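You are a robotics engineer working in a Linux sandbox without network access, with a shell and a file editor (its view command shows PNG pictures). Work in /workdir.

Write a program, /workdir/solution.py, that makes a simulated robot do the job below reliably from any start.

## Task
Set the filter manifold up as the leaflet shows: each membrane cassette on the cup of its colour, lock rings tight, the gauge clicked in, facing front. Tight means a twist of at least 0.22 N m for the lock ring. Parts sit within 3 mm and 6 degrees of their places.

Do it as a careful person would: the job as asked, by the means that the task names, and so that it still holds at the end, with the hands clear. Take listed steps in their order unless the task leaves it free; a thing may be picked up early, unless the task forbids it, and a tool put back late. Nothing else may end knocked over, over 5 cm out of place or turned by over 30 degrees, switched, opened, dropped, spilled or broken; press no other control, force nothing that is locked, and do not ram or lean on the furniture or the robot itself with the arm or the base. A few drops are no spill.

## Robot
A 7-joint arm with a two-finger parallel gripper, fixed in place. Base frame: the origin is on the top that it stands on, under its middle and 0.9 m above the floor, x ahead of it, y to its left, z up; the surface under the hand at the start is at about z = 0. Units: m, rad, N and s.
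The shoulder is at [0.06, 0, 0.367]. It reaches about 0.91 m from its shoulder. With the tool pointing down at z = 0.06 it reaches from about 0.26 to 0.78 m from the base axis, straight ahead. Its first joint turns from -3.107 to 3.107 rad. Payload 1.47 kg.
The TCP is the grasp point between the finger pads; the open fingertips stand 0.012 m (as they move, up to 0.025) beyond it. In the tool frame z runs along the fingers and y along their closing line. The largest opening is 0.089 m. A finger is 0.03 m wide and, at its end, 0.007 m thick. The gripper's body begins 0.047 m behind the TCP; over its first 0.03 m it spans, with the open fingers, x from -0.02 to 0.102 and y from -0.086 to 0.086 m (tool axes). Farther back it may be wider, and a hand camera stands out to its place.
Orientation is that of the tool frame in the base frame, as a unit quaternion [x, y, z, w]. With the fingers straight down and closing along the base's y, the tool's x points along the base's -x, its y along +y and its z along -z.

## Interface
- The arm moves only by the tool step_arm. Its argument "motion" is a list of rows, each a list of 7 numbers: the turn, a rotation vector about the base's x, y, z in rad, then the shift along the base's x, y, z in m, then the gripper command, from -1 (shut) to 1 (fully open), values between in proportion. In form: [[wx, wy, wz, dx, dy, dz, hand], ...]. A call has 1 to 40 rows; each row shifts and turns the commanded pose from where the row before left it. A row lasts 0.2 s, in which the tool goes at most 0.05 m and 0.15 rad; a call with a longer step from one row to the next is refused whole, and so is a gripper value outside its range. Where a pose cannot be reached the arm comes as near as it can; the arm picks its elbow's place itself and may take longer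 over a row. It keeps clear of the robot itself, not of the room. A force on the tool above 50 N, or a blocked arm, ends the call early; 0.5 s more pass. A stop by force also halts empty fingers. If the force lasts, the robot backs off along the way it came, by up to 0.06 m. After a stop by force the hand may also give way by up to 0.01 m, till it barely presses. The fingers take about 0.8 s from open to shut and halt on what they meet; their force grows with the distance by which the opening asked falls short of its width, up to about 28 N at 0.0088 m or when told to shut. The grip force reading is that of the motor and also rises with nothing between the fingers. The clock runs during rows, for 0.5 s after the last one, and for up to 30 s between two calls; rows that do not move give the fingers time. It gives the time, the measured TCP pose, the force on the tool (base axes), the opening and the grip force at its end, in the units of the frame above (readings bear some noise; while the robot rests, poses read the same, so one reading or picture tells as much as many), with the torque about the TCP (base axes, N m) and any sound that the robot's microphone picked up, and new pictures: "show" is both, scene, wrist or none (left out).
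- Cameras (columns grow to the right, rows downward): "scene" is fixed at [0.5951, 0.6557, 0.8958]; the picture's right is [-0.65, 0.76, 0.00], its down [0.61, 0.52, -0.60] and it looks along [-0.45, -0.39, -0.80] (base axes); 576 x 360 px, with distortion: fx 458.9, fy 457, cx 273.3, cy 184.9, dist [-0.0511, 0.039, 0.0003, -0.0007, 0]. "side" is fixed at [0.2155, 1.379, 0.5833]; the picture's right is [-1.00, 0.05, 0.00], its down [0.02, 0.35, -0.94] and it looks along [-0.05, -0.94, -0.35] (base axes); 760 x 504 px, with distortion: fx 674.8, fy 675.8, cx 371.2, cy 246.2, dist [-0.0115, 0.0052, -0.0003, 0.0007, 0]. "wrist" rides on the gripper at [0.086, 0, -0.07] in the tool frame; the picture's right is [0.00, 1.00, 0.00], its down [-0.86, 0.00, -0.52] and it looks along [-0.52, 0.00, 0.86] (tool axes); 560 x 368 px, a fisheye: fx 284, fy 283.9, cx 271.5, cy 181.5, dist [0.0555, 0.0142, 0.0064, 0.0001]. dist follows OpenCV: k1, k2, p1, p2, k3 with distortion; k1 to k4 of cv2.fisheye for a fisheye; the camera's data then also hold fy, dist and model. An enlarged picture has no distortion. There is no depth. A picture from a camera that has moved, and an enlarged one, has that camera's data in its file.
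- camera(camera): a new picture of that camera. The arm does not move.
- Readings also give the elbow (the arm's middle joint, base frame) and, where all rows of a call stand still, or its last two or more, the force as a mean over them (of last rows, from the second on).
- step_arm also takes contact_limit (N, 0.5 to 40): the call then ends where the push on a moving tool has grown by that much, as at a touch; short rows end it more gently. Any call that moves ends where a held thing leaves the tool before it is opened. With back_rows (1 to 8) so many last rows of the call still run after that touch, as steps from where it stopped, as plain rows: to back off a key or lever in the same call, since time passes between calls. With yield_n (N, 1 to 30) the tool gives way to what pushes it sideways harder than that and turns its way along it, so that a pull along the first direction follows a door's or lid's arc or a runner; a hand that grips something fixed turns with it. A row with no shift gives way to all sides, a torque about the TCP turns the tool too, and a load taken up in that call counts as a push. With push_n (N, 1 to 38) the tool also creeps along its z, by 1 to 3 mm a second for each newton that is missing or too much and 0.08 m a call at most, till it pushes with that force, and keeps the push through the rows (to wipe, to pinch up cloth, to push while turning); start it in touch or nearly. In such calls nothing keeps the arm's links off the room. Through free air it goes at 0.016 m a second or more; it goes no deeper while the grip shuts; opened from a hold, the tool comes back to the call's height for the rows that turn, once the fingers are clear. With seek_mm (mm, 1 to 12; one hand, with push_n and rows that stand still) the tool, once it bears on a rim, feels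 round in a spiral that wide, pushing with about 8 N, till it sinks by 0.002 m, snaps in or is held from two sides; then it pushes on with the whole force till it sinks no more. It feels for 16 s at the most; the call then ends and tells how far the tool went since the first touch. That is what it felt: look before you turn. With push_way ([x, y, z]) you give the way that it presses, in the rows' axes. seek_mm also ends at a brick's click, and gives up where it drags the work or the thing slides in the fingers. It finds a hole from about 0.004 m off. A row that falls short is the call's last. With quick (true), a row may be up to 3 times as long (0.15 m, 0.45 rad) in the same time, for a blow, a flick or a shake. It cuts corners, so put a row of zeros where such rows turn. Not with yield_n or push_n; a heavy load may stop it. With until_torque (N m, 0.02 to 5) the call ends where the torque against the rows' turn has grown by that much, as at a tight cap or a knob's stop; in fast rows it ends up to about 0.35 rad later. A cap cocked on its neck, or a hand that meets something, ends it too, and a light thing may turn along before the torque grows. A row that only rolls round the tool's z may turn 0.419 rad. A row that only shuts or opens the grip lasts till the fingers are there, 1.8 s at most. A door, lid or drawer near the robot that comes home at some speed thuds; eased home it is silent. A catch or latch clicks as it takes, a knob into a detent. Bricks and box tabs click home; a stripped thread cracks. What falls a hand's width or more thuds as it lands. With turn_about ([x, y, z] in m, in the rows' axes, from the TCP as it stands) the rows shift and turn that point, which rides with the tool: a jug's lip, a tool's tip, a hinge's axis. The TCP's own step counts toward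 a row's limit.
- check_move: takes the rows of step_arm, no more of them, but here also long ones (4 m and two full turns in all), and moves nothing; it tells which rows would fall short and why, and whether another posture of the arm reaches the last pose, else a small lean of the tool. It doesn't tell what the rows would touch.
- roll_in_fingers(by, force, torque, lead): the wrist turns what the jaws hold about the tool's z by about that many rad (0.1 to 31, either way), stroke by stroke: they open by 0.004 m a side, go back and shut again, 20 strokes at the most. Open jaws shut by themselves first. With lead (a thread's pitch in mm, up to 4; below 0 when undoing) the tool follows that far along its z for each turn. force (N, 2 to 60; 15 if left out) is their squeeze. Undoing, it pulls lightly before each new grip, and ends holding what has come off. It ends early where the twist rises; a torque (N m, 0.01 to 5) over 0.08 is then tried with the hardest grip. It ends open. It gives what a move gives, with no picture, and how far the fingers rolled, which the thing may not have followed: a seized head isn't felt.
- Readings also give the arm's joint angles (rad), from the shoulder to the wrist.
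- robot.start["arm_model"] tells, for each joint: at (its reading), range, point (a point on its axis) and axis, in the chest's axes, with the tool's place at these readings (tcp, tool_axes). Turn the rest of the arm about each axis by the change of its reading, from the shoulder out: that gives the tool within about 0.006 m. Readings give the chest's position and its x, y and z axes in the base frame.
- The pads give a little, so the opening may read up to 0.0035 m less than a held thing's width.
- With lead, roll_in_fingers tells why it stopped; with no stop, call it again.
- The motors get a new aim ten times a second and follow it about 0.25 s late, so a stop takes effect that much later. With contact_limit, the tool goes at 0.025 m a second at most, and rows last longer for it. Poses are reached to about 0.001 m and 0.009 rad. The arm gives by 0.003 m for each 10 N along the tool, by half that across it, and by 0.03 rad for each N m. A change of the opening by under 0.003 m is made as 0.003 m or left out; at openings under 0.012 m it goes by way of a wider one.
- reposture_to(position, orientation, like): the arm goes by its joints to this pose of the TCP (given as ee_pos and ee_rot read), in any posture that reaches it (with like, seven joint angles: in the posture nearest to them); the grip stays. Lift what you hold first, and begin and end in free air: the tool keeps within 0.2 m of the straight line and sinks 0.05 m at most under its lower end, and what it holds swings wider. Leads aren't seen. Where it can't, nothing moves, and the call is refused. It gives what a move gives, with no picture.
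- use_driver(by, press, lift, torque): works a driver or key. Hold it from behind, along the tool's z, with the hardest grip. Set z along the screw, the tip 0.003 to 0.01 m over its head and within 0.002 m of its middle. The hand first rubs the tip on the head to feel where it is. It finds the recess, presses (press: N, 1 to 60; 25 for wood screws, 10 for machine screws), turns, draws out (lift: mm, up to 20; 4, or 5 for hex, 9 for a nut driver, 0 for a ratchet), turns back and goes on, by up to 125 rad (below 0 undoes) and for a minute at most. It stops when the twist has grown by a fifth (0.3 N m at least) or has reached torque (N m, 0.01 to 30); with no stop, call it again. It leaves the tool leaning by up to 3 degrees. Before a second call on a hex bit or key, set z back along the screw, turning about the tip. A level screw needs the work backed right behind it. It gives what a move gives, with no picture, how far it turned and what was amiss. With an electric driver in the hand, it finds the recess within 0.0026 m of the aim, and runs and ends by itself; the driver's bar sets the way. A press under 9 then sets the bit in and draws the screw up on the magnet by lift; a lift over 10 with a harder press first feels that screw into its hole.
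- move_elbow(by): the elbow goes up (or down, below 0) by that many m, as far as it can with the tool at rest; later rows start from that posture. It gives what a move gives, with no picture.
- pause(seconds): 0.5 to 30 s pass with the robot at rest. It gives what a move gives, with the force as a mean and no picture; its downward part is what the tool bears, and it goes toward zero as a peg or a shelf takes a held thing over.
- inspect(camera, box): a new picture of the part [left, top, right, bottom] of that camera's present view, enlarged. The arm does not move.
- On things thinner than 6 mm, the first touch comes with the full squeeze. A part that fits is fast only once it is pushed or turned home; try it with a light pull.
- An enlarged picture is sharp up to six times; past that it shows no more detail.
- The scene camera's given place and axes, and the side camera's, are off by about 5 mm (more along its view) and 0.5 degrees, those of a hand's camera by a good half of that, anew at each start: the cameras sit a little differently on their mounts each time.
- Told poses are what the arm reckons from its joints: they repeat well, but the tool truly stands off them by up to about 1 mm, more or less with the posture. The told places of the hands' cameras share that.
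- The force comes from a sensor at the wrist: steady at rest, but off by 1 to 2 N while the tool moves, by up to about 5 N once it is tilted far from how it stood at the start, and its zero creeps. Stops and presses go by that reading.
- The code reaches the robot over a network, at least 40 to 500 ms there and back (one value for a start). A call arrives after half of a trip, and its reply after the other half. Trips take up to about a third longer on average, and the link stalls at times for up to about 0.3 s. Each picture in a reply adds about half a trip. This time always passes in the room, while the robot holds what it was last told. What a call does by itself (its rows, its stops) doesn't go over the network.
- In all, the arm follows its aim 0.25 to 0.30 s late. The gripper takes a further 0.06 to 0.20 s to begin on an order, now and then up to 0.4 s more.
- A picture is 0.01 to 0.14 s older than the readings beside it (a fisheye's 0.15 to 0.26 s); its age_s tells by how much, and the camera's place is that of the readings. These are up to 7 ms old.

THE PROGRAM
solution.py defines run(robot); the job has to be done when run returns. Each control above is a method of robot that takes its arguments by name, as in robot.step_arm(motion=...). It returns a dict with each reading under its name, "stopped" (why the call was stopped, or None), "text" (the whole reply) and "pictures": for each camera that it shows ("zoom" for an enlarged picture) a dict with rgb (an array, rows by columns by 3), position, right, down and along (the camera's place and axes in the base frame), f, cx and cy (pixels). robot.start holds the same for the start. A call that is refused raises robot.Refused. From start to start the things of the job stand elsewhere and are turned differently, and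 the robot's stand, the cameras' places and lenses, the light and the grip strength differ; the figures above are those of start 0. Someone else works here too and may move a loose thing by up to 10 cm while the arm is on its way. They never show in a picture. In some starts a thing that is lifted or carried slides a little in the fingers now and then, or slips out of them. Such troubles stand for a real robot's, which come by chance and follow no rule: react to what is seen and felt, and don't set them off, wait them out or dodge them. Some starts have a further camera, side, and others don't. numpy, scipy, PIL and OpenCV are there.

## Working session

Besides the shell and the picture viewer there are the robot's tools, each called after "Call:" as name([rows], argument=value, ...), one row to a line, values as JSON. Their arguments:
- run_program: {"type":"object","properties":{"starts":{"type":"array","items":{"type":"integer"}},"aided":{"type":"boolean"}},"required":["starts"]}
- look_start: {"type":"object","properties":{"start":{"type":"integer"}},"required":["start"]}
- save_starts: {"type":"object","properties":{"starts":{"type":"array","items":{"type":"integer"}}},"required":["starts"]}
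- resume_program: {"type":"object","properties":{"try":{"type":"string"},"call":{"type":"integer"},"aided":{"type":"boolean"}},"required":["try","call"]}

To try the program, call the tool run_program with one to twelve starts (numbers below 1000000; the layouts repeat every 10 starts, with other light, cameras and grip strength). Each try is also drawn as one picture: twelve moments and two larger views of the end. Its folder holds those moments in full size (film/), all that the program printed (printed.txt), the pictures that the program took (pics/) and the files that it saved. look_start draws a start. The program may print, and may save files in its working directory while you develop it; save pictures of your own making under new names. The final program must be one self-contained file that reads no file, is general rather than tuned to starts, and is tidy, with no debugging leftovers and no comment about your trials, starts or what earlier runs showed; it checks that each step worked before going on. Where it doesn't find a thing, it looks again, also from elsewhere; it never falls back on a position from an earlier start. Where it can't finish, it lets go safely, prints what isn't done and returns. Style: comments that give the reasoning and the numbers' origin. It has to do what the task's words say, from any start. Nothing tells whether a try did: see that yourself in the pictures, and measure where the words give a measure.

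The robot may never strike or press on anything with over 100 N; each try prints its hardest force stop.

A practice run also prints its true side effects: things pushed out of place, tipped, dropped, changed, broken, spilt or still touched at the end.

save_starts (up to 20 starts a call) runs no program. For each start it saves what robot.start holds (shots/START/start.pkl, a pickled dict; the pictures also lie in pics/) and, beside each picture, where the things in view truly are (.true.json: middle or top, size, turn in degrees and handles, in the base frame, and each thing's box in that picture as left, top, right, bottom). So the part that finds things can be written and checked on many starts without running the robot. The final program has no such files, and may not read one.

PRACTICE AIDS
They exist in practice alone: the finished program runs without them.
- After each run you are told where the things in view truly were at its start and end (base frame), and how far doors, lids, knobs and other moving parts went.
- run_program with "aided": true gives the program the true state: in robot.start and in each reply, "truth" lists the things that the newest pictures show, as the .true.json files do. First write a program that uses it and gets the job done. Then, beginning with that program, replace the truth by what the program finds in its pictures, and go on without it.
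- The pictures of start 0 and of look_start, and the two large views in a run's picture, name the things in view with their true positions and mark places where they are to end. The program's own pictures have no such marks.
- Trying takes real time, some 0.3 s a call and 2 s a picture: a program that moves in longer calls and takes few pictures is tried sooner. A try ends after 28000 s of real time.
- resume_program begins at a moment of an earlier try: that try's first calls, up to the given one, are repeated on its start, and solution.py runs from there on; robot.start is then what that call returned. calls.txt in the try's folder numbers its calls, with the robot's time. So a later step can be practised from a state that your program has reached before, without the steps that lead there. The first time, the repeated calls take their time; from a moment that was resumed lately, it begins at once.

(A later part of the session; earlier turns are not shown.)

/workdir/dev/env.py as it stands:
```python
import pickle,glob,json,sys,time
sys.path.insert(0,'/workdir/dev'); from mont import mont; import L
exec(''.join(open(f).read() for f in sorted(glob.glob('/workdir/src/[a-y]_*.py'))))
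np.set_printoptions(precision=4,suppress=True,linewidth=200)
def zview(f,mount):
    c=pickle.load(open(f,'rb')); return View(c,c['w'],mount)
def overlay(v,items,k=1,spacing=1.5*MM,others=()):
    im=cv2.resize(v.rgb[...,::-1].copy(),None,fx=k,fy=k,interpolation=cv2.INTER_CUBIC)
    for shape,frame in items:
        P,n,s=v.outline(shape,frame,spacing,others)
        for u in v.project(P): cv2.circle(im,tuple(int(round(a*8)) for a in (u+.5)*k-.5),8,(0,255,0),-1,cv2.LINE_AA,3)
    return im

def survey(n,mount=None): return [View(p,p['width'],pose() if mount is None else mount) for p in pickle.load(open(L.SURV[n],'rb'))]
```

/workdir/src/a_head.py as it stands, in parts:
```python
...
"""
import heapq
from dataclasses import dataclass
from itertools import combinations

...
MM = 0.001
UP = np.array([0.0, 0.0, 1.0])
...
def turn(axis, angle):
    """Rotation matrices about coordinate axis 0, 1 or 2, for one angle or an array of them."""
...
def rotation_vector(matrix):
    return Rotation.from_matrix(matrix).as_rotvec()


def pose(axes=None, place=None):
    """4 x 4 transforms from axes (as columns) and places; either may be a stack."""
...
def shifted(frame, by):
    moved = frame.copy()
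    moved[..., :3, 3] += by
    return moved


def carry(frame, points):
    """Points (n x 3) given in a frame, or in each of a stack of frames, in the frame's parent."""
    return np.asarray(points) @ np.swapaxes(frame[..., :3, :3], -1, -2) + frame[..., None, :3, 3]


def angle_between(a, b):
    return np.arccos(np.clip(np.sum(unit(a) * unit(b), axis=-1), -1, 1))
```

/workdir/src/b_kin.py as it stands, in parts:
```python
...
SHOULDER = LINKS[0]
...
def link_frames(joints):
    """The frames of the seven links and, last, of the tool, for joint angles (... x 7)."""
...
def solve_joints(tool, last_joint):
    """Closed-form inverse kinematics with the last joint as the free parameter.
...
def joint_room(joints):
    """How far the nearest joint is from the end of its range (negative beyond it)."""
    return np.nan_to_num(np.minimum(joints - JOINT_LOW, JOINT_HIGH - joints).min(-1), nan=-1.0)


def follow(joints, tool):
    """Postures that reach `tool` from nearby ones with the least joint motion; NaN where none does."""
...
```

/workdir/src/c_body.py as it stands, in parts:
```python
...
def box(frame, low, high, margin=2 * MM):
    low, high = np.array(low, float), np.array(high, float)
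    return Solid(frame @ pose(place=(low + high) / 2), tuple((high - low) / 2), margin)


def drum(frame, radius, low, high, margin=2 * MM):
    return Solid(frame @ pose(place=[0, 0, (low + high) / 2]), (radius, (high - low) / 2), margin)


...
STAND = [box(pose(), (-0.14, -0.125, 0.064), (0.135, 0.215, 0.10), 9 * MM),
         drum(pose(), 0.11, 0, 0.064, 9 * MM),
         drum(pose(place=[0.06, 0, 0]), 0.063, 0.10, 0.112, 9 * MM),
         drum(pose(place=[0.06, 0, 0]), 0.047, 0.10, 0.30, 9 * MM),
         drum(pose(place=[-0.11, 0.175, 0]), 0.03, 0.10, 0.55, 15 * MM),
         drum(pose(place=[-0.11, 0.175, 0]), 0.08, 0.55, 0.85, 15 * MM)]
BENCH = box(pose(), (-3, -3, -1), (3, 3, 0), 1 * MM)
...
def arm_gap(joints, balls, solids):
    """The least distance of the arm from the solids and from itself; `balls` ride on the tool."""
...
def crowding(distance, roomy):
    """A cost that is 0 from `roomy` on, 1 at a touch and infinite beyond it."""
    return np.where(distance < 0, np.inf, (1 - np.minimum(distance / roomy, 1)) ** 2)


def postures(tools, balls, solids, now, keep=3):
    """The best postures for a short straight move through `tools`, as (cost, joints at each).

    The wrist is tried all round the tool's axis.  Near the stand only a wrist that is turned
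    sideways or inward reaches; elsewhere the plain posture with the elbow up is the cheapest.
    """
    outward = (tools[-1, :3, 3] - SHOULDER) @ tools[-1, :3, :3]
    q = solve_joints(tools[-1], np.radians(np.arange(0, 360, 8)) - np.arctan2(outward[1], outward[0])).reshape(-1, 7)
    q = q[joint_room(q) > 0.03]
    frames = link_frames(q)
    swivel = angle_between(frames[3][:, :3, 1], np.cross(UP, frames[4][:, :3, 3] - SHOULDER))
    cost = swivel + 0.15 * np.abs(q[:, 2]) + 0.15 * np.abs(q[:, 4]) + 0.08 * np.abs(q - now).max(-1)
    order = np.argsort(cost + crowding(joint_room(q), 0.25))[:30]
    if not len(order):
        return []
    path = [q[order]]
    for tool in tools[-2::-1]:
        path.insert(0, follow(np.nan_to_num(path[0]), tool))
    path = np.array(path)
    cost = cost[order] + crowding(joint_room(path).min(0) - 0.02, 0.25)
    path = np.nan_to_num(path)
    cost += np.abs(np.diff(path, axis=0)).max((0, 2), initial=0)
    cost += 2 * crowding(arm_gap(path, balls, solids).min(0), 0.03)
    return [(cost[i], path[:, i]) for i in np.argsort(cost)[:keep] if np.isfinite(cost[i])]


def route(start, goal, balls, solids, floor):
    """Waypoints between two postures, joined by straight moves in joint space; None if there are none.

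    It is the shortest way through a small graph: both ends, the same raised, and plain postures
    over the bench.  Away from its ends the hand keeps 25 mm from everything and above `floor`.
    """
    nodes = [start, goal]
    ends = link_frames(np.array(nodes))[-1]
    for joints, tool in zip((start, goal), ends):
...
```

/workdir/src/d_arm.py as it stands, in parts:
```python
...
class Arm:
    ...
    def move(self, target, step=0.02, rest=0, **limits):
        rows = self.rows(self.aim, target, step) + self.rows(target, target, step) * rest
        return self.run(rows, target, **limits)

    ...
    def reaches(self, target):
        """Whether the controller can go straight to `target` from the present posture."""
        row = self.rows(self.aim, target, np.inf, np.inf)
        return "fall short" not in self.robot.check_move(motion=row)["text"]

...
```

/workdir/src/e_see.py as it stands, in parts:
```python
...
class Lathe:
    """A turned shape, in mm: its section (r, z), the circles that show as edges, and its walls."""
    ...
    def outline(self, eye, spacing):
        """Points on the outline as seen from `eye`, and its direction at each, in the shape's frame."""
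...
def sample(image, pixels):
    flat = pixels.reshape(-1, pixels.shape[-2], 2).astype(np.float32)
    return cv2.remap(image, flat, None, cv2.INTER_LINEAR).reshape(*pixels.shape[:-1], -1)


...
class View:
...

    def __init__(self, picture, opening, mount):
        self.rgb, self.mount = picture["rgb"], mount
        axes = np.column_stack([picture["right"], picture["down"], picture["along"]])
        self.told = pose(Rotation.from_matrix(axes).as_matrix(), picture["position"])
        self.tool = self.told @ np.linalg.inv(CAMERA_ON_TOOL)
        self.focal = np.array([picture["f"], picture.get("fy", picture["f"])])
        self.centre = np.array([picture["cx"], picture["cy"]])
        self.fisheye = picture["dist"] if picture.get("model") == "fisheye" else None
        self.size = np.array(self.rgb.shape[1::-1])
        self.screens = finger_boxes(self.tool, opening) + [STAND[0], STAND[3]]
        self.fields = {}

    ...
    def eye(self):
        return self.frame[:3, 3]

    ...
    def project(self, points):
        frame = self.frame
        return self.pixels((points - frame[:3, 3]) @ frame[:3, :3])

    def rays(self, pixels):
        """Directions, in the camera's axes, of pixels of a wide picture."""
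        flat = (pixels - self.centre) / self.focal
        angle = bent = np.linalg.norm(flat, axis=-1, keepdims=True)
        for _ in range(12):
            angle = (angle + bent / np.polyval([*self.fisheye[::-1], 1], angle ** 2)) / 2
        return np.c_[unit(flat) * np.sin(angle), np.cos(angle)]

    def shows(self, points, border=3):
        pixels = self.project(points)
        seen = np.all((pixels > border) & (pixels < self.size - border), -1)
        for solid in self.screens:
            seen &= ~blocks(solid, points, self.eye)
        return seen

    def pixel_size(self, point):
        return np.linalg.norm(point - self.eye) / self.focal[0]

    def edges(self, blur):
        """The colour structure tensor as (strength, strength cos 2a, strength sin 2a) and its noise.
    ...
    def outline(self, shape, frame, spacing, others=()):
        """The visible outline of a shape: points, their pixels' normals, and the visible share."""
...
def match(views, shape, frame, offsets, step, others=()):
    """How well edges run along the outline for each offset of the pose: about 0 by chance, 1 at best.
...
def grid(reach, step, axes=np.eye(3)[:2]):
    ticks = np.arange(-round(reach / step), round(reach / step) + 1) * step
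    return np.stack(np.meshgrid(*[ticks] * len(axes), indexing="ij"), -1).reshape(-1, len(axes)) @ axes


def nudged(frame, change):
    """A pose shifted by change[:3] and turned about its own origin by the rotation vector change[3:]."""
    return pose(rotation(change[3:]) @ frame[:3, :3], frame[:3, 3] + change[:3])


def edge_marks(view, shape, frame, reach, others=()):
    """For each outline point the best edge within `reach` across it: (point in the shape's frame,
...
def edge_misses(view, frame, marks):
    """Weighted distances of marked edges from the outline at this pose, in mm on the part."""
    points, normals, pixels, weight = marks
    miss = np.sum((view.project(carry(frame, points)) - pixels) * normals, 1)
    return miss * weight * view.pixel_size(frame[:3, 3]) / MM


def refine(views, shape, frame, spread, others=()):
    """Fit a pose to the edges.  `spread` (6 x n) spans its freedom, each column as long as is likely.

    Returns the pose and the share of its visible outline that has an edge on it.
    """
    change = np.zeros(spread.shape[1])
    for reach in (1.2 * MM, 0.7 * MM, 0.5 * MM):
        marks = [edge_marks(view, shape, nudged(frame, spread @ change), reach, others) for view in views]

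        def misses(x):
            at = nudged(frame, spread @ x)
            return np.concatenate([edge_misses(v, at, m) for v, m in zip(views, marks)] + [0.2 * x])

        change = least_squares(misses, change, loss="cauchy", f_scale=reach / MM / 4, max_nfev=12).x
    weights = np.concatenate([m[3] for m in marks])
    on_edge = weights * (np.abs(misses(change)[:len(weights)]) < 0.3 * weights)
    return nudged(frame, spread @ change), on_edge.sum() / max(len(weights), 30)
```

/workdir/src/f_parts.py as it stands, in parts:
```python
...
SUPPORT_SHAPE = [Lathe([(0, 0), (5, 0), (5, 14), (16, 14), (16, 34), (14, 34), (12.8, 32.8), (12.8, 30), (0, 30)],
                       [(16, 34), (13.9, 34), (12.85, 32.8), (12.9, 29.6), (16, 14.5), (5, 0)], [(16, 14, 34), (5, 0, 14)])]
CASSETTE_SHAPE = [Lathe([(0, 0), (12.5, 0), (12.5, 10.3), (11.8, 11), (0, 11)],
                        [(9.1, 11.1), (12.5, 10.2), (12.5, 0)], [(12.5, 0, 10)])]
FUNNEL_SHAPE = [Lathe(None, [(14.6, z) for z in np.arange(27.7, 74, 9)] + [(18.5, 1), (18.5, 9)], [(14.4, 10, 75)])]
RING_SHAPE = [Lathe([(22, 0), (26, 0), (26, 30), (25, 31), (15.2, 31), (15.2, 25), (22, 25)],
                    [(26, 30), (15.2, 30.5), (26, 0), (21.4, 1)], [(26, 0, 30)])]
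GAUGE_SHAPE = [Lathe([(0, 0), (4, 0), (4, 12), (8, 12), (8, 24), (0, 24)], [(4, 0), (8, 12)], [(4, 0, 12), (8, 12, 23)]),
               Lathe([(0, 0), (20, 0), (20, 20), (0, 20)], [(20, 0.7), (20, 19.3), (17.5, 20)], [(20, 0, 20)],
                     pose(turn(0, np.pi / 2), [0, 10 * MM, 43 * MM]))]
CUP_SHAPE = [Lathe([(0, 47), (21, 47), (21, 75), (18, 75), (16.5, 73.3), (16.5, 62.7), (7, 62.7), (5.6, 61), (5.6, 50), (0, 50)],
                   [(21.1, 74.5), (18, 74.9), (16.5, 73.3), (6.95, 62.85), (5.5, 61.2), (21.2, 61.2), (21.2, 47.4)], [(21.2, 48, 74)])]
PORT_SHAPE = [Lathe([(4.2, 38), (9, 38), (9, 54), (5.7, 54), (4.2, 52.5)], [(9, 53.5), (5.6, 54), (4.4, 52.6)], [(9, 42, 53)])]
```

View /workdir/dev/v.png

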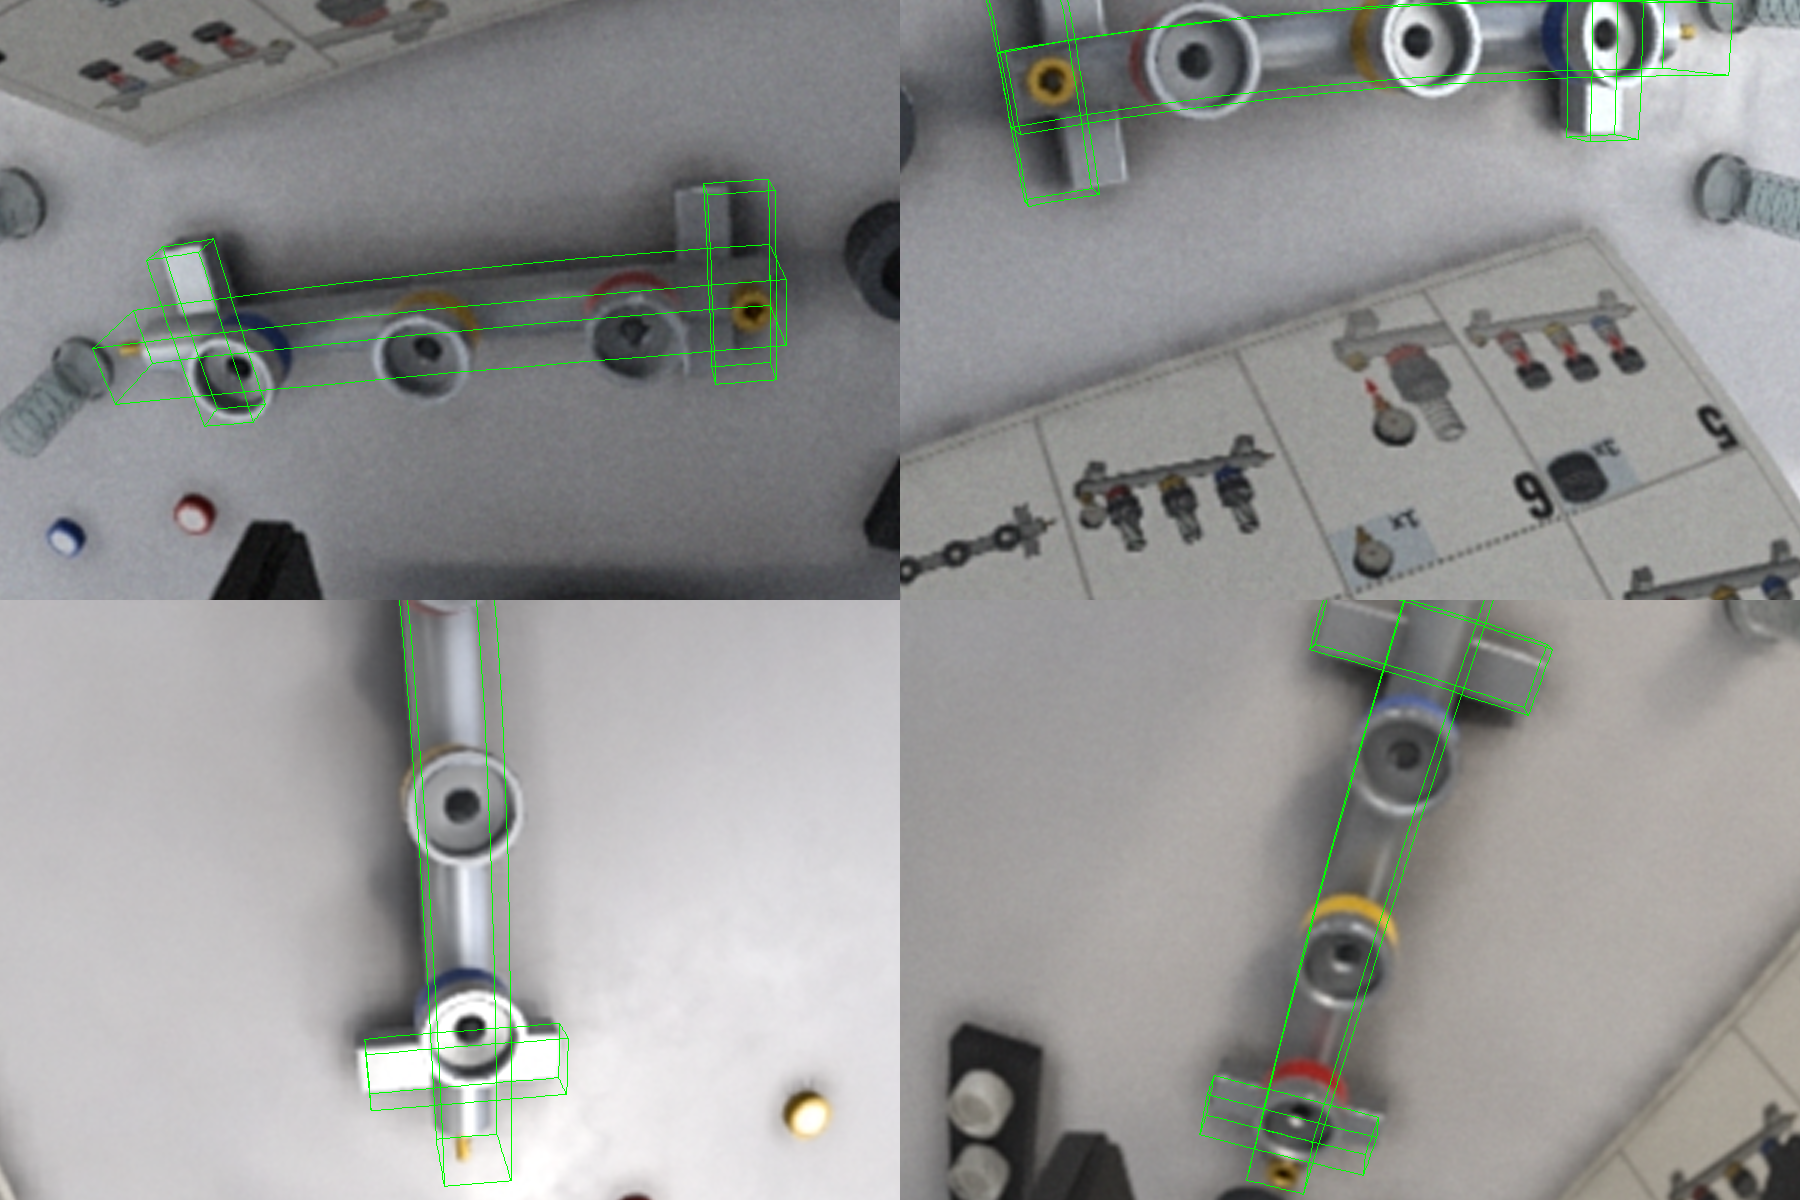

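```bash
cd /workdir && cat >> src/f_parts.py <<'E'


def drums(*sizes, frame=pose()):
    return [drum(frame, *np.array(size) * MM) for size in sizes]


def placed(things, frame):
    """Copies of lathes or solids whose frames were given in `frame`."""
    copies = [copy.copy(thing) for thing in things]
    for thing in copies:
        thing.frame = frame @ thing.frame
    return copies


@dataclass(frozen=True)
class Hold:
    """A way to hold a part, in mm: the width between the pads, the stretch of the part's axis beside
    which they may bear, and the turns about that axis that are allowed."""
    width: float
    band: tuple
    spins: tuple = tuple(np.radians(range(0, 360, 15)))


@dataclass(frozen=True, eq=False)
class Kind:
    """A kind of part.  Heights are those of its foot above the bench, in mm."""
    name: str
    shape: list
    bulk: list
    skin: list  # circles on its surface at which its shade is read
    shades: tuple
    holds: tuple
    rests: tuple  # the ways it can lie on the bench, the upright one first if it has one
    seat: float  # when fitted
    release: float  # when let go: the pads can't follow a support or cassette into its recess
    entry: float  # when just clear of what it goes into or over
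    in_rack: float = 0  # in a hole of the rack; 0 if it has no stem

    def corners(self):
        """Points round the ends and the middle of each of its drums."""
        a = np.radians(range(0, 360, 30))
        ring = np.concatenate([np.c_[np.cos(a), np.sin(a), 0 * a + z] for z in (-1, 0, 1)])
        return np.concatenate([carry(d.frame, ring * np.array(d.half)[[0, 0, 1]]) for d in self.bulk])

    @property
    def middle(self):
        return np.array([0, 0, self.corners()[:, 2].max() / 2])

    @property
    def size(self):
        return np.linalg.norm(self.corners() - self.middle, axis=1).max()

    def resting(self, axes, floor=0.0):
        """The pose with these axes in which it touches the floor and has its middle over the origin."""
        return pose(axes, [*-(axes @ self.middle)[:2], floor - (self.corners() @ axes.T)[:, 2].min()])


def leans(*degrees):
    return tuple(turn(1, np.radians(degrees)))


COLOURS = {"red": 0, "yellow": 45, "blue": 220}  # hues in degrees
SUPPORT = Kind("support", SUPPORT_SHAPE, drums((5, 0, 14), (16, 14, 34)), [(15, 34.1), (16.1, 24)], ("plain",),
               (Hold(32, (14, 34)),), leans(52, 90, 180), seat=49, release=56, entry=75, in_rack=6)
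CASSETTE = Kind("cassette", CASSETTE_SHAPE, drums((12.5, 0, 11)), [(11, 11.1), (12.6, 5)], tuple(COLOURS),
                (Hold(25, (0.5, 10.5)),), leans(0, 90, 180), seat=79, release=82.2, entry=83)
FUNNEL = Kind("funnel", FUNNEL_SHAPE, drums((18.5, 0, 9), (14.4, 9, 75)), [(14.4, 40)], ("plain",),
              (Hold(29, (13, 74)),), leans(0, 93.5, 180), seat=84, release=85, entry=90)
RING = Kind("lock ring", RING_SHAPE, drums((26, 0, 31)), [(20.5, 31.1), (26.1, 15)], ("dark",),
            (Hold(52, (1, 30)),), leans(0, 90, 180), seat=69, release=75, entry=159)
GAUGE = Kind("gauge", GAUGE_SHAPE, drums((4, 0, 12), (8, 12, 24)) + drums((20, 0, 20), frame=GAUGE_SHAPE[1].frame),
             [(8.1, 18)], ("dark", "plain", "yellow", "red"),
             (Hold(20, (26, 60), (0, np.pi)), Hold(40, (37, 49), (np.pi / 2, -np.pi / 2))),
             (turn(0, np.pi / 2), *leans(112)), seat=42, release=42, entry=54, in_rack=8)
CUP_SKIN = [(21.4, 54)]
MANIFOLD_BULK = [box(pose(), np.array(low) * MM, np.array(high) * MM) for low, high in (
    ((-155, -16, 0), (155, 16, 44)), ((-175, -5, 20), (-155, 5, 38)),
    ((-138, -48, 0), (-112, 48, 18)), ((112, -48, 0), (138, 48, 18)))]
CUP_SPACING, PORT_OFFSET = 90 * MM, 142 * MM
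RACK_BULK = [box(pose(), (-0.12, -0.026, 0), (0.12, 0.026, 0.02))]
RACK_HOLES = np.array([-90, -30, 30, 90]) * MM


@dataclass(eq=False)
class Part:
    kind: Kind
    frame: np.ndarray
    shade: str

    @property
    def middle(self):
        return carry(self.frame, [self.kind.middle])[0]


@dataclass(eq=False)
class Seat:
    """A cup (with its colour) or the gauge's port, and the kinds of part that have been fitted on it."""
    name: str
    frame: np.ndarray
    stack: list

    def place_of(self, height):
        return shifted(self.frame, height * MM * UP)

    @property
    def shape(self):
        own = PORT_SHAPE if self.name == "port" else CUP_SHAPE
        return own + [lathe for kind in self.stack for lathe in placed(kind.shape, pose(place=kind.seat * MM * UP))]

    @property
    def solids(self):
        own = drums((9, 40, 54) if self.name == "port" else (21.2, 40, 75), frame=self.frame)
        return own + [solid for kind in self.stack for solid in placed(kind.bulk, self.place_of(kind.seat))]


class Fence:
    """The room in which the hand may move.  The shelf over the back of the bench is out of the camera's
    sight, so the hand keeps to the convex hull of the work (plus its own 0.17 m) and 0.55 m round the column."""
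    WAYS = turn(2, np.radians(range(0, 360, 15)))[:, :, 0]

    def __init__(self, points):
        self.reach = np.max([self.WAYS @ SHOULDER + 0.55] + [self.WAYS @ point + 0.17 for point in points], 0)

    def distance(self, points):
        return (self.reach - points @ self.WAYS.T).min(-1)


class Bench:
    """What is known of the bench.  The manifold's x points to its port, and its front is on its -y side."""

    def __init__(self):
        self.leaflets, self.seats, self.loose = [], [], []
        self.manifold = self.rack = None
        self.bare = np.zeros((0, 3))  # spots of empty bench to put a part down on

    def fixtures(self):
        pairs = ((MANIFOLD_BULK, self.manifold), (RACK_BULK, self.rack))
        return [solid for bulk, frame in pairs if frame is not None for solid in placed(bulk, frame)]

    def things(self, without=None):
        return (self.fixtures() + [solid for seat in self.seats for solid in seat.solids]
                + [solid for part in self.loose if part is not without for solid in placed(part.kind.bulk, part.frame)])

    def solids(self, without=None):
        fence = Fence([thing.frame[:3, 3] for thing in self.loose + self.seats])
        return self.things(without) + self.leaflets + STAND + [BENCH, fence]

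    def shapes(self, near, without=None):
        """The shapes that may hide something at a point, as (shape, frame)."""
        shapes = [(seat.shape, seat.frame) for seat in self.seats if seat is not without]
        shapes += [(part.kind.shape, part.frame) for part in self.loose if part is not without]
        return [(shape, frame) for shape, frame in shapes if np.linalg.norm((frame[:3, 3] - near)[:2]) < 0.11]
E
sed -i 's/^import heapq/import copy\nimport heapq/' src/a_head.py
python3 - <<'E'
p='/workdir/src/c_body.py'; s=open(p).read()
a=s.index('def postures('); b=s.index('def route(')
s=s[:a]+'''def rough_postures(tools, now):
    """All postures for tool poses (... x 4 x 4) and their costs, with no regard to obstacles.

    The wrist is tried all round the tool's axis.  Near the stand only a wrist that is turned
    sideways or inward reaches; elsewhere the plain posture with the elbow up is the cheapest.
    """
    outward = np.einsum("...i,...ij->...j", tools[..., :3, 3] - SHOULDER, tools[..., :3, :3])
    last_joint = np.radians(np.arange(0, 360, 8)) - np.arctan2(outward[..., 1], outward[..., 0])[..., None]
    q = solve_joints(tools[..., None, :, :], last_joint).reshape(*tools.shape[:-2], -1, 7)
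    cost = crowding(joint_room(q) - 0.03, 0.25)
    valid = np.isfinite(cost)
    frames = link_frames(q[valid])
    cost[valid] += angle_between(frames[3][:, :3, 1], np.cross(UP, frames[4][:, :3, 3] - SHOULDER))
    cost[valid] += 0.15 * np.abs(q[valid][:, [2, 4]]).sum(1) + 0.1 * np.abs(q[valid] - now).max(1, initial=0)
    return q, cost


def posture_path(tools, balls, solids, now):
    """The best posture for a short move through `tools`, as (cost, joints at each pose)."""
    q, cost = rough_postures(tools[-1], now)
    order = np.argsort(cost)[:min(30, np.isfinite(cost).sum())]
    if not len(order):
        return np.inf, None
    path = [q[order]]
    for tool in tools[-2::-1]:
        path.insert(0, follow(np.nan_to_num(path[0]), tool))
    cost = cost[order] + crowding(joint_room(np.array(path)).min(0) - 0.02, 0.25)
    path = np.nan_to_num(path)
    cost += 0.5 * np.abs(np.diff(path[..., :6], axis=0)).max((0, 2), initial=0)
    cost += 2 * crowding(arm_gap(path, balls, solids).min(0), 0.03)
    return cost.min(), path[:, cost.argmin()]


'''+s[b:]
open(p,'w').write(s)

p='/workdir/src/e_see.py'; s=open(p).read()
a=s.index('def refine(')
s=s[:a]+'''def refine(views, shape, frame, spread, others=()):
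    """Fit a pose to the edges.  `spread` (6 x n) spans its freedom, each column as long as is likely.

    Returns the pose and the share of its visible outline that has an edge on it.  The edges' errors
    of about 0.1 mm go together, so however many there are, they count as three measurements.
    """
    change = np.zeros(spread.shape[1])
    for reach in (1.2, 0.7, 0.5):
        marks = [edge_marks(view, shape, nudged(frame, spread @ change), reach * MM, others) for view in views]
        weights = np.concatenate([m[3] for m in marks])

        def misses(x):
            return np.concatenate([edge_misses(v, nudged(frame, spread @ x), m) for v, m in zip(views, marks)])

        scale = reach / 3
        worth = np.sqrt(3 / (weights @ weights + 1)) / 0.1
        change = least_squares(lambda x: np.r_[worth * scale * np.arctan(misses(x) / scale), x], change, max_nfev=12).x
    on_edge = weights * (np.abs(misses(change)) < 0.3 * weights)
    return nudged(frame, spread @ change), on_edge.sum() / max(len(weights), 30)


def freedom(aside, up, tilt, spin=0.0):
    """A spread for `refine`: mm along the bench and upward, rad about level axes and the upright one."""
    spread = np.diag([aside * MM, aside * MM, up * MM, tilt, tilt, spin])
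    return spread[:, spread.any(0)]


def climb(views, shape, frame, steps, axes=np.eye(3)[:2], others=()):
    """The best match near a pose, from searches of (reach, step) in mm in turn; returns (score, pose)."""
    for reach, step in np.array(steps) * MM:
        offsets = grid(reach, step, axes)
        scores = match(views, shape, frame, offsets, step, others)
        frame = shifted(frame, offsets[scores.argmax()])
    return scores.max(), frame


def paint(views, shape, frame, circles, at=None):
    """Hue, saturation and brightness (the picture's light parts count as 1) on circles of a shape."""
    found = [np.zeros((0, 3))]
    for view in views:
        points = view.outline([Lathe(None, circles, frame=at)], frame, 2 * MM, [(shape, frame)])[0]
        if len(points):
            rgb = sample(view.rgb, view.project(points)[None]).astype(np.float32)
            found.append(cv2.cvtColor(rgb / view.light, cv2.COLOR_RGB2HSV)[0])
    return np.concatenate(found)
'''
s=s.replace('''        self.screens = finger''','''        self.light = max(float(np.percentile(self.rgb[::4, ::4].max(2), 70)), 1.0)
        self.screens = finger''')
s=s.replace("def __init__(self, picture, opening, mount):","def __init__(self, picture, opening, mount, drift=0.0):").replace('picture["position"])','np.array(picture["position"]) - drift)')
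open(p,'w').write(s)
E
cat > src/h_survey.py <<'E'


# ---------------------------------------------------------------------------------------------
# Finding things in wide pictures.
# ---------------------------------------------------------------------------------------------
def triangulate(views):
    """Points in space for the printed or patterned spots that two pictures share."""
    sift, spots, points = cv2.SIFT_create(contrastThreshold=0.012), [], [np.zeros((0, 3))]
    for view in views:
        keys, marks = sift.detectAndCompute(cv2.cvtColor(view.rgb, cv2.COLOR_RGB2GRAY), None)
        rays = view.rays(np.array([key.pt for key in keys]).reshape(-1, 2))
        free = view.shows(view.eye + 0.2 * rays)
        if free.sum() > 2:
            spots.append((view.eye, rays[free], marks[free]))
    for (eye_a, rays_a, marks_a), (eye_b, rays_b, marks_b) in combinations(spots, 2):
        pairs = np.array([(m.queryIdx, m.trainIdx) for m, n in cv2.BFMatcher().knnMatch(marks_a, marks_b, k=2)
                          if m.distance < 0.85 * n.distance], int).reshape(-1, 2)
        a, b = rays_a[pairs[:, 0]], rays_b[pairs[:, 1]]
        normal, base = np.cross(a, b), eye_b - eye_a
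        sine = np.linalg.norm(normal, axis=1) + 1e-9
        depth = np.sum(np.cross(base, b) * normal, 1) / sine ** 2
        meet = (sine > 0.2) & (np.abs(normal @ base) / sine < 5 * MM) & (depth > 0.08) & (depth < 0.8)
        points.append((eye_a + depth[:, None] * a)[meet])
    return np.concatenate(points)


def find_leaflets(views):
    """Solids for the leaflets: sheets of 420 x 300 mm that stand on the bench and lean back by 28 degrees."""
    lean, solids = np.radians(28), []
    yaws, lines = np.radians(np.arange(0, 360, 1.5)), np.arange(0.15, 1.0, 0.004)
    points = triangulate(views)
    points = points[(points[:, 2] > 0.03) & (points[:, 2] < 0.28)]
    while True:
        # For each way of facing, every point votes for the line on which its sheet would stand.
        feet = np.c_[-np.sin(yaws), np.cos(yaws), np.full(len(yaws), -np.tan(lean))] @ points.T
        votes = np.array([np.convolve(np.histogram(row, lines)[0], [1, 2, 3, 2, 1], "same") for row in feet])
        facing, line = np.unravel_index(votes.argmax(), votes.shape)
        frame = pose(turn(2, yaws[facing])) @ pose(turn(0, -lean), [0, lines[line] + 0.002, 0])
        x, y, z = carry(np.linalg.inv(frame), points).T
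        along = np.sort(x[np.abs(y) < 0.012])
        if len(along) < 20:
            return solids
        first = along[np.argmax(np.searchsorted(along, along + 0.42) - np.arange(len(along)))]
        sheet = (x >= first) & (x < first + 0.42) & (np.abs(y) < 0.012)
        low, high = np.percentile(x[sheet], [1, 99])
        unseen = np.clip(0.42 - (high - low), 0.015, 0.06)
        if np.sum(z[sheet] > 0.11) >= max(8, 0.15 * sheet.sum()):  # only a leaflet is that tall
            solids.append(box(frame, (low - unseen, 0, 0), (high + unseen, 0.1, 0.3), 10 * MM))
        points = points[(np.abs(y) > 0.05) | (x < low - 0.1) | (x > high + 0.1)]


# The bench is mapped in 5 mm cells and searched in squares of 10 x 10 cells, as far as the arm reaches.
MAP = np.stack(np.meshgrid(np.arange(-50, 200), np.arange(-190, 190), [2], indexing="ij"), -1)[:, :, 0] * 5 * MM


def squares(cells):
    return cells.reshape(len(cells) // 10, 10, -1, 10, *cells.shape[2:]).swapaxes(1, 2).reshape(-1, 100, *cells.shape[2:])


SPOTS = squares(MAP).mean(1) * [1, 1, 0]


def clutter(views):
    """How strong the edges are in each cell: under 0.2 on bare bench, over 0.5 on things, NaN if unseen."""
    total, weight = np.zeros(MAP.shape[:2]), np.zeros(MAP.shape[:2])
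    for view in views:
        nearness = view.shows(MAP.reshape(-1, 3)).reshape(total.shape) / np.sum((MAP - view.eye) ** 2, -1)
        strength = sample(view.edges(1.4)[0], view.project(MAP))[..., 0]
        total += nearness * np.minimum(np.sqrt(strength) / 0.08, 1)
        weight += nearness
    return np.where(weight > 0, cv2.GaussianBlur(total / np.maximum(weight, 1e-9), (0, 0), 1.5), np.nan)


def bare_spots(cells, beside):
    """Spots with 45 mm of bare bench all round, on the same bare stretch as one of the places `beside`."""
    room = cv2.distanceTransform(np.uint8(cells < 0.3), cv2.DIST_L2, 5) * 5 * MM
    stretches = cv2.connectedComponents(np.uint8(room > 0.01))[1]
    near = np.min([np.linalg.norm(MAP - place, axis=-1) for place in beside], 0) < 0.07
    bare = np.isin(stretches, stretches[near]) & (room > 0.045)
    return MAP[::4, ::4][bare[::4, ::4]] * [1, 1, 0]


def shade(views, shape, frame, skin):
    """'red', 'yellow', 'blue', 'dark' or 'plain'.  Hues lie so far apart that a colour cast doesn't matter."""
    hue, saturation, brightness = paint(views, shape, frame, skin).T
    coloured = (saturation > 0.35) & (brightness > 0.2)
    if coloured.sum() > 0.25 * len(hue):
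        return max(COLOURS, key=lambda name: np.cos(np.radians(hue[coloured] - COLOURS[name])).sum())
    return "plain" if len(hue) and np.median(brightness) > 0.5 else "dark"


def best_views(views, point, count):
    seeing = [view for view in views if view.shows(point + grid(0.015, 0.015), 6).mean() > 0.6]
    return sorted(seeing, key=lambda view: view.pixel_size(point))[:count]


def scan(views, shape, middle, rests, spots, suits, most):
    """The best poses of a shape that lies in one of the `rests` at one of the spots and that `suits`."""
    def strongest(found, count):
        kept = []
        for score, frame in sorted(found, key=lambda item: -item[0]):
            apart = [np.linalg.norm(carry(frame - other, [middle, 2 * middle]), axis=1).max() for _, other in kept]
            if len(kept) < count and score > 0.15 and min(apart, default=1) > 0.015 and suits(frame):
                kept.append((score, frame))
        return kept

    found = []
    for spot in spots:
        near = best_views(views, spot + carry(rests[0], [middle])[0], 3)
        found += [climb(near, shape, shifted(rest, spot), [(28, 4)]) for rest in rests]
    return strongest([climb(views, shape, frame, [(6, 2)]) for _, frame in strongest(found, 2 * most)], most)


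def find_manifold(views, spots):
    """The manifold's pose and its cups' colours from barb to port, or None: three coloured bands in a row."""
    cups = scan(views, CUP_SHAPE, 0.06 * UP, [pose()], spots, lambda at: shade(views, CUP_SHAPE, at, CUP_SKIN) in COLOURS, 8)
    rows = []
    for (_, first), (_, second) in permutations(cups, 2):
        span = (second - first)[:3, 3]
        for count in (1, 2):  # the two are neighbours or the two ends
            if abs(np.linalg.norm(span) - count * CUP_SPACING) < 0.012:
                start = pose(turn(2, np.arctan2(span[1], span[0])), first[:3, 3])
                fits = [climb(views, CUP_SHAPE, shifted(start, i * span / count), [(6, 2)]) for i in range(3)]
                colours = [shade(views, CUP_SHAPE, at, CUP_SKIN) for _, at in fits]
                if set(colours) == set(COLOURS):
                    rows.append((sum(score for score, _ in fits), [at[:3, 3] for _, at in fits], colours))
    if not rows:
        return None
    _, places, colours = max(rows, key=lambda row: row[0])
    ways = []
    for step in (1, -1):
        frame = in_line(places[::step])
        port = climb(views, PORT_SHAPE, frame @ pose(place=[PORT_OFFSET, 0, 0]), [(4, 2)])
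        brass = shade(views, PORT_SHAPE, port[1], [(7.5, 54.1)]) == "yellow"
        ways.append((port[0] + brass, frame, colours[::step]))
    return max(ways, key=lambda way: way[0])[1:]


def in_line(places):
    """A level frame in the middle of some places, with x from the first to the last."""
    span = places[-1] - places[0]
    return pose(turn(2, np.arctan2(span[1], span[0])), np.mean(places, 0))
E
sed -i 's/^from itertools import combinations/from itertools import combinations, permutations/' src/a_head.py
python3 - <<'E'
p='/workdir/src/e_see.py'; s=open(p).read()
s=s.replace("Directions, in the camera's axes, of pixels","Directions, in the base frame, of pixels").replace("np.sin(angle), np.cos(angle)]","np.sin(angle), np.cos(angle)] @ self.frame[:3, :3].T")
open(p,'w').write(s)
E
cat > dev/t.py <<'E'
exec(open('/workdir/dev/env.py').read())
for n in map(int,sys.argv[1:]):
    V=survey(n); t=time.time(); Lf=find_leaflets(V); T=L.things(n)
    for v in V: v.screens+=Lf
    c=clutter(V); sp=SPOTS[(squares(c)>.35).any(1)&(np.linalg.norm(SPOTS-[.06,0,0],axis=1)<.9)]
    m=[t for t in T if t['name']=='filter manifold'][0]; M=pose(turn(2,np.radians(m['yaw'])),[*m['centre'][:2],0])@pose(place=[.01,0,0])
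    F,col=find_manifold(V,sp); d=np.linalg.inv(M)@F
    print(n,len(Lf),len(sp),col,(d[:3,3]*1000).round(1),np.degrees(rotation_vector(d[:3,:3])[2]).round(1),round(time.time()-t,1))
    B=Bench(); B.manifold=F
    for k in (CASSETTE,RING,SUPPORT,FUNNEL):
        t=time.time(); S=B.things()+Lf
        ok=lambda f: min(s.distance(carry(f,[k.middle]))[0] for s in S)>.006 and shade(V,k.shape,f,k.skin) in k.shades
        R=scan(V,k.shape,k.middle,[pose(place=[0,0,k.in_rack*MM])],sp,ok,5)
        tr=np.array([t['centre'][:2] for t in T if t['name'].endswith(k.name)])
        d=[np.linalg.norm(tr-f[:2,3],axis=1).min()*1000 for s,f in R]
        B.loose+=[Part(k,f,'') for (s,f),e in zip(R,d) if e<15]
        print('  ',k.name,' '.join('%.2f'%s+('(%.0f)'%e if e<15 else 'x') for (s,f),e in zip(R,d)),round(time.time()-t,1))
E
(python3 dev/t.py 0 1 2 3 4 > /tmp/a.txt 2>&1 & python3 dev/t.py 5 6 7 8 9 > /tmp/b.txt; wait; cat /tmp/a.txt /tmp/b.txt)
```

```text
0 1 365 ['blue', 'yellow', 'red'] [-0.5  0.8  0. ] 0.7 25.6
   cassette 0.83(1) 0.82(1) 0.67(1) 0.51x 0.26x 6.3
   lock ring 0.88(3) 0.85(1) 0.83(3) 0.40x 0.38(14) 5.7
   support 0.78(1) 0.75(2) 0.63(2) 0.46x 0.31x 5.2
   funnel 0.48(2) 0.46(1) 0.43(2) 0.32x 0.29x 6.3
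Traceback (most recent call last):
  File "/workdir/dev/t.py", line 7, in <module>
    F,col=find_manifold(V,sp); d=np.linalg.inv(M)@F
    ^^^^^
TypeError: cannot unpack non-iterable NoneType objectTraceback (most recent call last):
  File "/workdir/dev/t.py", line 7, in <module>
    F,col=find_manifold(V,sp); d=np.linalg.inv(M)@F
    ^^^^^
TypeError: cannot unpack non-iterable NoneType object
```

```bash
cd /workdir && cat > dev/t2.py <<'E'
exec(open('/workdir/dev/env.py').read())
for n in range(10):
    V=survey(n); T=L.things(n)
    m=[t for t in T if t['name']=='filter manifold'][0]; M=pose(turn(2,np.radians(m['yaw'])),[*m['centre'][:2],0])@pose(place=[.01,0,0])
    s=''
    for x in (-.09,0,.09):
        sc,f=climb(V,CUP_SHAPE,M@pose(place=[x,0,0]),[(6,2)]); h,sa,b=paint(V,CUP_SHAPE,f,CUP_SKIN).T
        s+=f' | {sc:.2f} {len(h)} sat {np.percentile(sa,[50,75,90]).round(2)} v {np.median(b):.2f} {shade(V,CUP_SHAPE,f,CUP_SKIN)}'
    print(n,s)
E
python3 dev/t2.py
```

```text
0  | 0.76 175 sat [0.31 0.61 0.69] v 0.57 blue | 0.72 118 sat [0.58 0.74 0.79] v 0.76 yellow | 0.70 121 sat [0.53 0.67 0.72] v 0.61 red
1  | 0.51 247 sat [0.1  0.31 0.5 ] v 0.61 plain | 0.49 150 sat [0.36 0.61 0.76] v 0.74 yellow | 0.61 124 sat [0.42 0.65 0.71] v 0.59 red
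2  | 0.56 266 sat [0.25 0.47 0.65] v 0.68 blue | 0.57 280 sat [0.52 0.71 0.76] v 0.86 yellow | 0.56 165 sat [0.57 0.74 0.77] v 0.77 red
3  | 0.44 218 sat [0.16 0.27 0.41] v 0.62 plain | 0.45 163 sat [0.08 0.21 0.41] v 0.63 plain | 0.42 157 sat [0.08 0.16 0.2 ] v 0.61 plain
4  | 0.42 288 sat [0.13 0.42 0.54] v 0.61 blue | 0.46 239 sat [0.27 0.61 0.75] v 0.75 yellow | 0.52 200 sat [0.25 0.6  0.68] v 0.69 red
5  | 0.45 271 sat [0.2  0.46 0.55] v 0.61 blue | 0.49 248 sat [0.15 0.51 0.67] v 0.67 yellow | 0.50 238 sat [0.11 0.33 0.59] v 0.64 plain
6  | 0.53 182 sat [0.14 0.52 0.58] v 0.51 blue | 0.57 159 sat [0.65 0.75 0.85] v 0.67 yellow | 0.56 173 sat [0.59 0.71 0.79] v 0.58 red
7  | 0.67 159 sat [0.2  0.52 0.6 ] v 0.62 blue | 0.68 171 sat [0.31 0.61 0.71] v 0.69 yellow | 0.64 224 sat [0.24 0.5  0.67] v 0.63 red
8  | 0.44 149 sat [0.17 0.33 0.47] v 0.51 plain | 0.37 185 sat [0.22 0.32 0.43] v 0.63 plain | 0.34 211 sat [0.21 0.4  0.64] v 0.60 red
9  | 0.52 266 sat [0.18 0.46 0.58] v 0.57 blue | 0.56 234 sat [0.12 0.53 0.7 ] v 0.67 yellow | 0.62 141 sat [0.34 0.6  0.7 ] v 0.69 red
```

```bash
cd /workdir && python3 - <<'E'
p='src/h_survey.py'; s=open(p).read()
s=s.replace('''def shade(views, shape, frame, skin):''','''def shade(views, shape, frame, skin, share=0.25):''').replace("coloured.sum() > 0.25 * len(hue)","coloured.sum() > share * len(hue)").replace("(saturation > 0.35)","(saturation > 0.33)")
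s=s.replace('''    cups = scan(views, CUP_SHAPE, 0.06 * UP, [pose()], spots, lambda at: shade(views, CUP_SHAPE, at, CUP_SKIN) in COLOURS, 8)
''','''    def band(frame):  # from above it is a thin sickle, and the camera may still be a few mm off
        return shade(views, CUP_SHAPE, frame, [(15, 60), (18, 60), (21.4, 54), (25, 54), (28, 54)], share=0.025)

    cups = scan(views, CUP_SHAPE, 0.06 * UP, [pose()], spots, lambda frame: band(frame) in COLOURS, 10)
''').replace("colours = [shade(views, CUP_SHAPE, at, CUP_SKIN) for _, at in fits]","colours = [band(at) for _, at in fits]")
s=s.replace("[(15, 60), (18, 60), (21.4, 54), (25, 54), (28, 54)]","[(21.4, 59), (21.4, 54), (21.4, 49), (25, 49)]")
open(p,'w').write(s)
E
sed -i '/^CUP_SKIN/d' src/f_parts.py
(python3 dev/t.py 0 1 2 3 4 > /tmp/a.txt 2>&1 & python3 dev/t.py 5 6 7 8 9 > /tmp/b.txt; wait; cat /tmp/a.txt /tmp/b.txt)
```

```text
0 1 365 ['blue', 'yellow', 'red'] [-0.5  0.8  0. ] 0.7 22.9
   cassette 0.83(1) 0.82(1) 0.67(1) 0.51x 0.26x 6.7
   lock ring 0.88(3) 0.85(1) 0.83(3) 0.40x 0.38(14) 6.3
   support 0.78(1) 0.75(2) 0.63(2) 0.46x 0.31x 5.9
   funnel 0.48(2) 0.46(1) 0.43(2) 0.32x 0.29x 7.2
1 1 377 ['blue', 'yellow', 'red'] [-2.5  2.6  0. ] 1.6 21.5
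   cassette 0.71(2) 0.59(2) 0.55x 0.25x 0.24x 7.5
   lock ring 0.68(5) 0.66(5) 0.65(4) 0.39x 0.38x 7.1
   support 0.65(3) 0.64(3) 0.47x 0.36x 0.27x 6.3
   funnel 0.45(3) 0.41x 0.37(4) 0.34(3) 0.33x 7.2
2 2 346 ['blue', 'yellow', 'red'] [-2.5  1.7  0. ] 0.6 20.0
   cassette 0.71x 0.62(2) 0.59(3) 6.5
   lock ring 0.84(8) 0.84(7) 0.81(10) 0.48x 0.40x 6.6
   support 0.63(5) 0.57x 0.56(7) 0.55(6) 0.30x 5.3
   funnel 0.43(1) 0.43(1) 0.39x 0.35(2) 0.30x 6.6
3 1 408 ['blue', 'yellow', 'red'] [-0.2 -1.4  0. ] 0.1 18.5
   cassette 0.65x 0.63(2) 0.62(2) 0.58(3) 0.23x 6.9
   lock ring 0.57(3) 0.57(3) 0.57(2) 0.56x 0.52x 6.1
   support 0.63(1) 0.56(1) 0.45x 0.41(4) 0.23x 5.7
   funnel 0.38(2) 0.36(3) 0.35(3) 0.28x 0.23x 6.7
4 1 375 ['blue', 'yellow', 'red'] [-4.4  3.   0. ] -0.1 14.5
   cassette 0.47(4) 0.37(3) 0.28x 0.24x 0.17x 6.3
   lock ring 0.70(4) 0.66(5) 0.66(4) 0.57x 0.42x 6.6
   support 0.73(2) 0.73(1) 0.71(2) 0.67x 0.44x 5.2
   funnel 0.40x 0.36x 0.36x 0.35(8) 0.23(2) 6.4
5 1 385 ['blue', 'yellow', 'red'] [0.2 1.  0. ] -0.4 21.2
   cassette 0.33x 0.28x 6.7
   lock ring 0.64(5) 0.59(5) 0.58(6) 0.33x 0.32x 7.9
   support 0.62x 0.58(5) 0.51(7) 0.48(6) 0.22x 6.3
   funnel 0.38(8) 0.36(7) 0.34(3) 0.31x 0.27x 7.5
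6 1 391 ['blue', 'yellow', 'red'] [ 0.6 -0.2  0. ] -0.6 20.4
   cassette 0.67(2) 0.55(4) 0.39x 0.22x 0.17x 7.2
   lock ring 0.68(4) 0.63(5) 0.63(4) 0.43x 0.43x 6.4
   support 0.70(8) 0.62(7) 0.33x 0.33x 0.27x 6.1
   funnel 0.35x 0.34(5) 0.33(6) 0.32(5) 0.31x 7.1Traceback (most recent call last):
  File "/workdir/dev/t.py", line 7, in <module>
    F,col=find_manifold(V,sp); d=np.linalg.inv(M)@F
    ^^^^^
TypeError: cannot unpack non-iterable NoneType object
```

```bash
cd /workdir && cat > dev/t2.py <<'E'
exec(open('/workdir/dev/env.py').read())
for n in (7,8,9):
    V=survey(n); T=L.things(n); Lf=find_leaflets(V)
    print([(s.frame[:3,3].round(2),np.round(s.half,2)) for s in Lf])
    for v in V: v.screens+=Lf
    m=[t for t in T if t['name']=='filter manifold'][0]; M=pose(turn(2,np.radians(m['yaw'])),[*m['centre'][:2],0])@pose(place=[.01,0,0])
    c=clutter(V); sp=SPOTS[(squares(c)>.35).any(1)&(np.linalg.norm(SPOTS-[.06,0,0],axis=1)<.9)]
    def band(frame): return shade(V, CUP_SHAPE, frame, [(21.4, 59), (21.4, 54), (21.4, 49), (25, 49)], share=0.025)
    for s,f in scan(V, CUP_SHAPE, 0.06 * UP, [pose()], sp, lambda frame: band(frame) in COLOURS, 10): print(round(s,2),(np.linalg.inv(M)@f)[:2,3].round(3),band(f))
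E
python3 dev/t2.py
```

```text
[(array([ 0.5 , -0.06,  0.11]), array([0.22, 0.05, 0.15])), (array([0.54, 0.71, 0.11]), array([0.18, 0.05, 0.15])), (array([ 0.41, -0.15,  0.11]), array([0.23, 0.05, 0.15]))]
0.46 [-0.756 -0.012] blue
0.25 [-0.564  0.024] yellow
0.2 [-0.592 -0.015] yellow
0.16 [-0.639  0.154] blue
0.15 [0.561 0.173] red
0.15 [-0.712 -0.003] blue
[(array([ 0.6 , -0.34,  0.11]), array([0.22, 0.05, 0.15]))]
0.45 [-0.094  0.001] blue
0.38 [ 0.006 -0.   ] yellow
0.34 [ 0.091 -0.001] red
0.26 [-0.942 -0.293] yellow
0.24 [-0.722 -0.004] yellow
0.23 [-0.902 -0.015] yellow
0.19 [-0.299 -0.048] red
0.18 [-0.97  -0.083] yellow
0.16 [-1.012 -0.027] yellow
[(array([0.59, 0.22, 0.11]), array([0.2 , 0.05, 0.15]))]
0.6 [-0.499 -0.079] yellow
0.55 [0.001 0.002] yellow
0.52 [-0.09   0.003] blue
0.51 [ 0.087 -0.002] red
```

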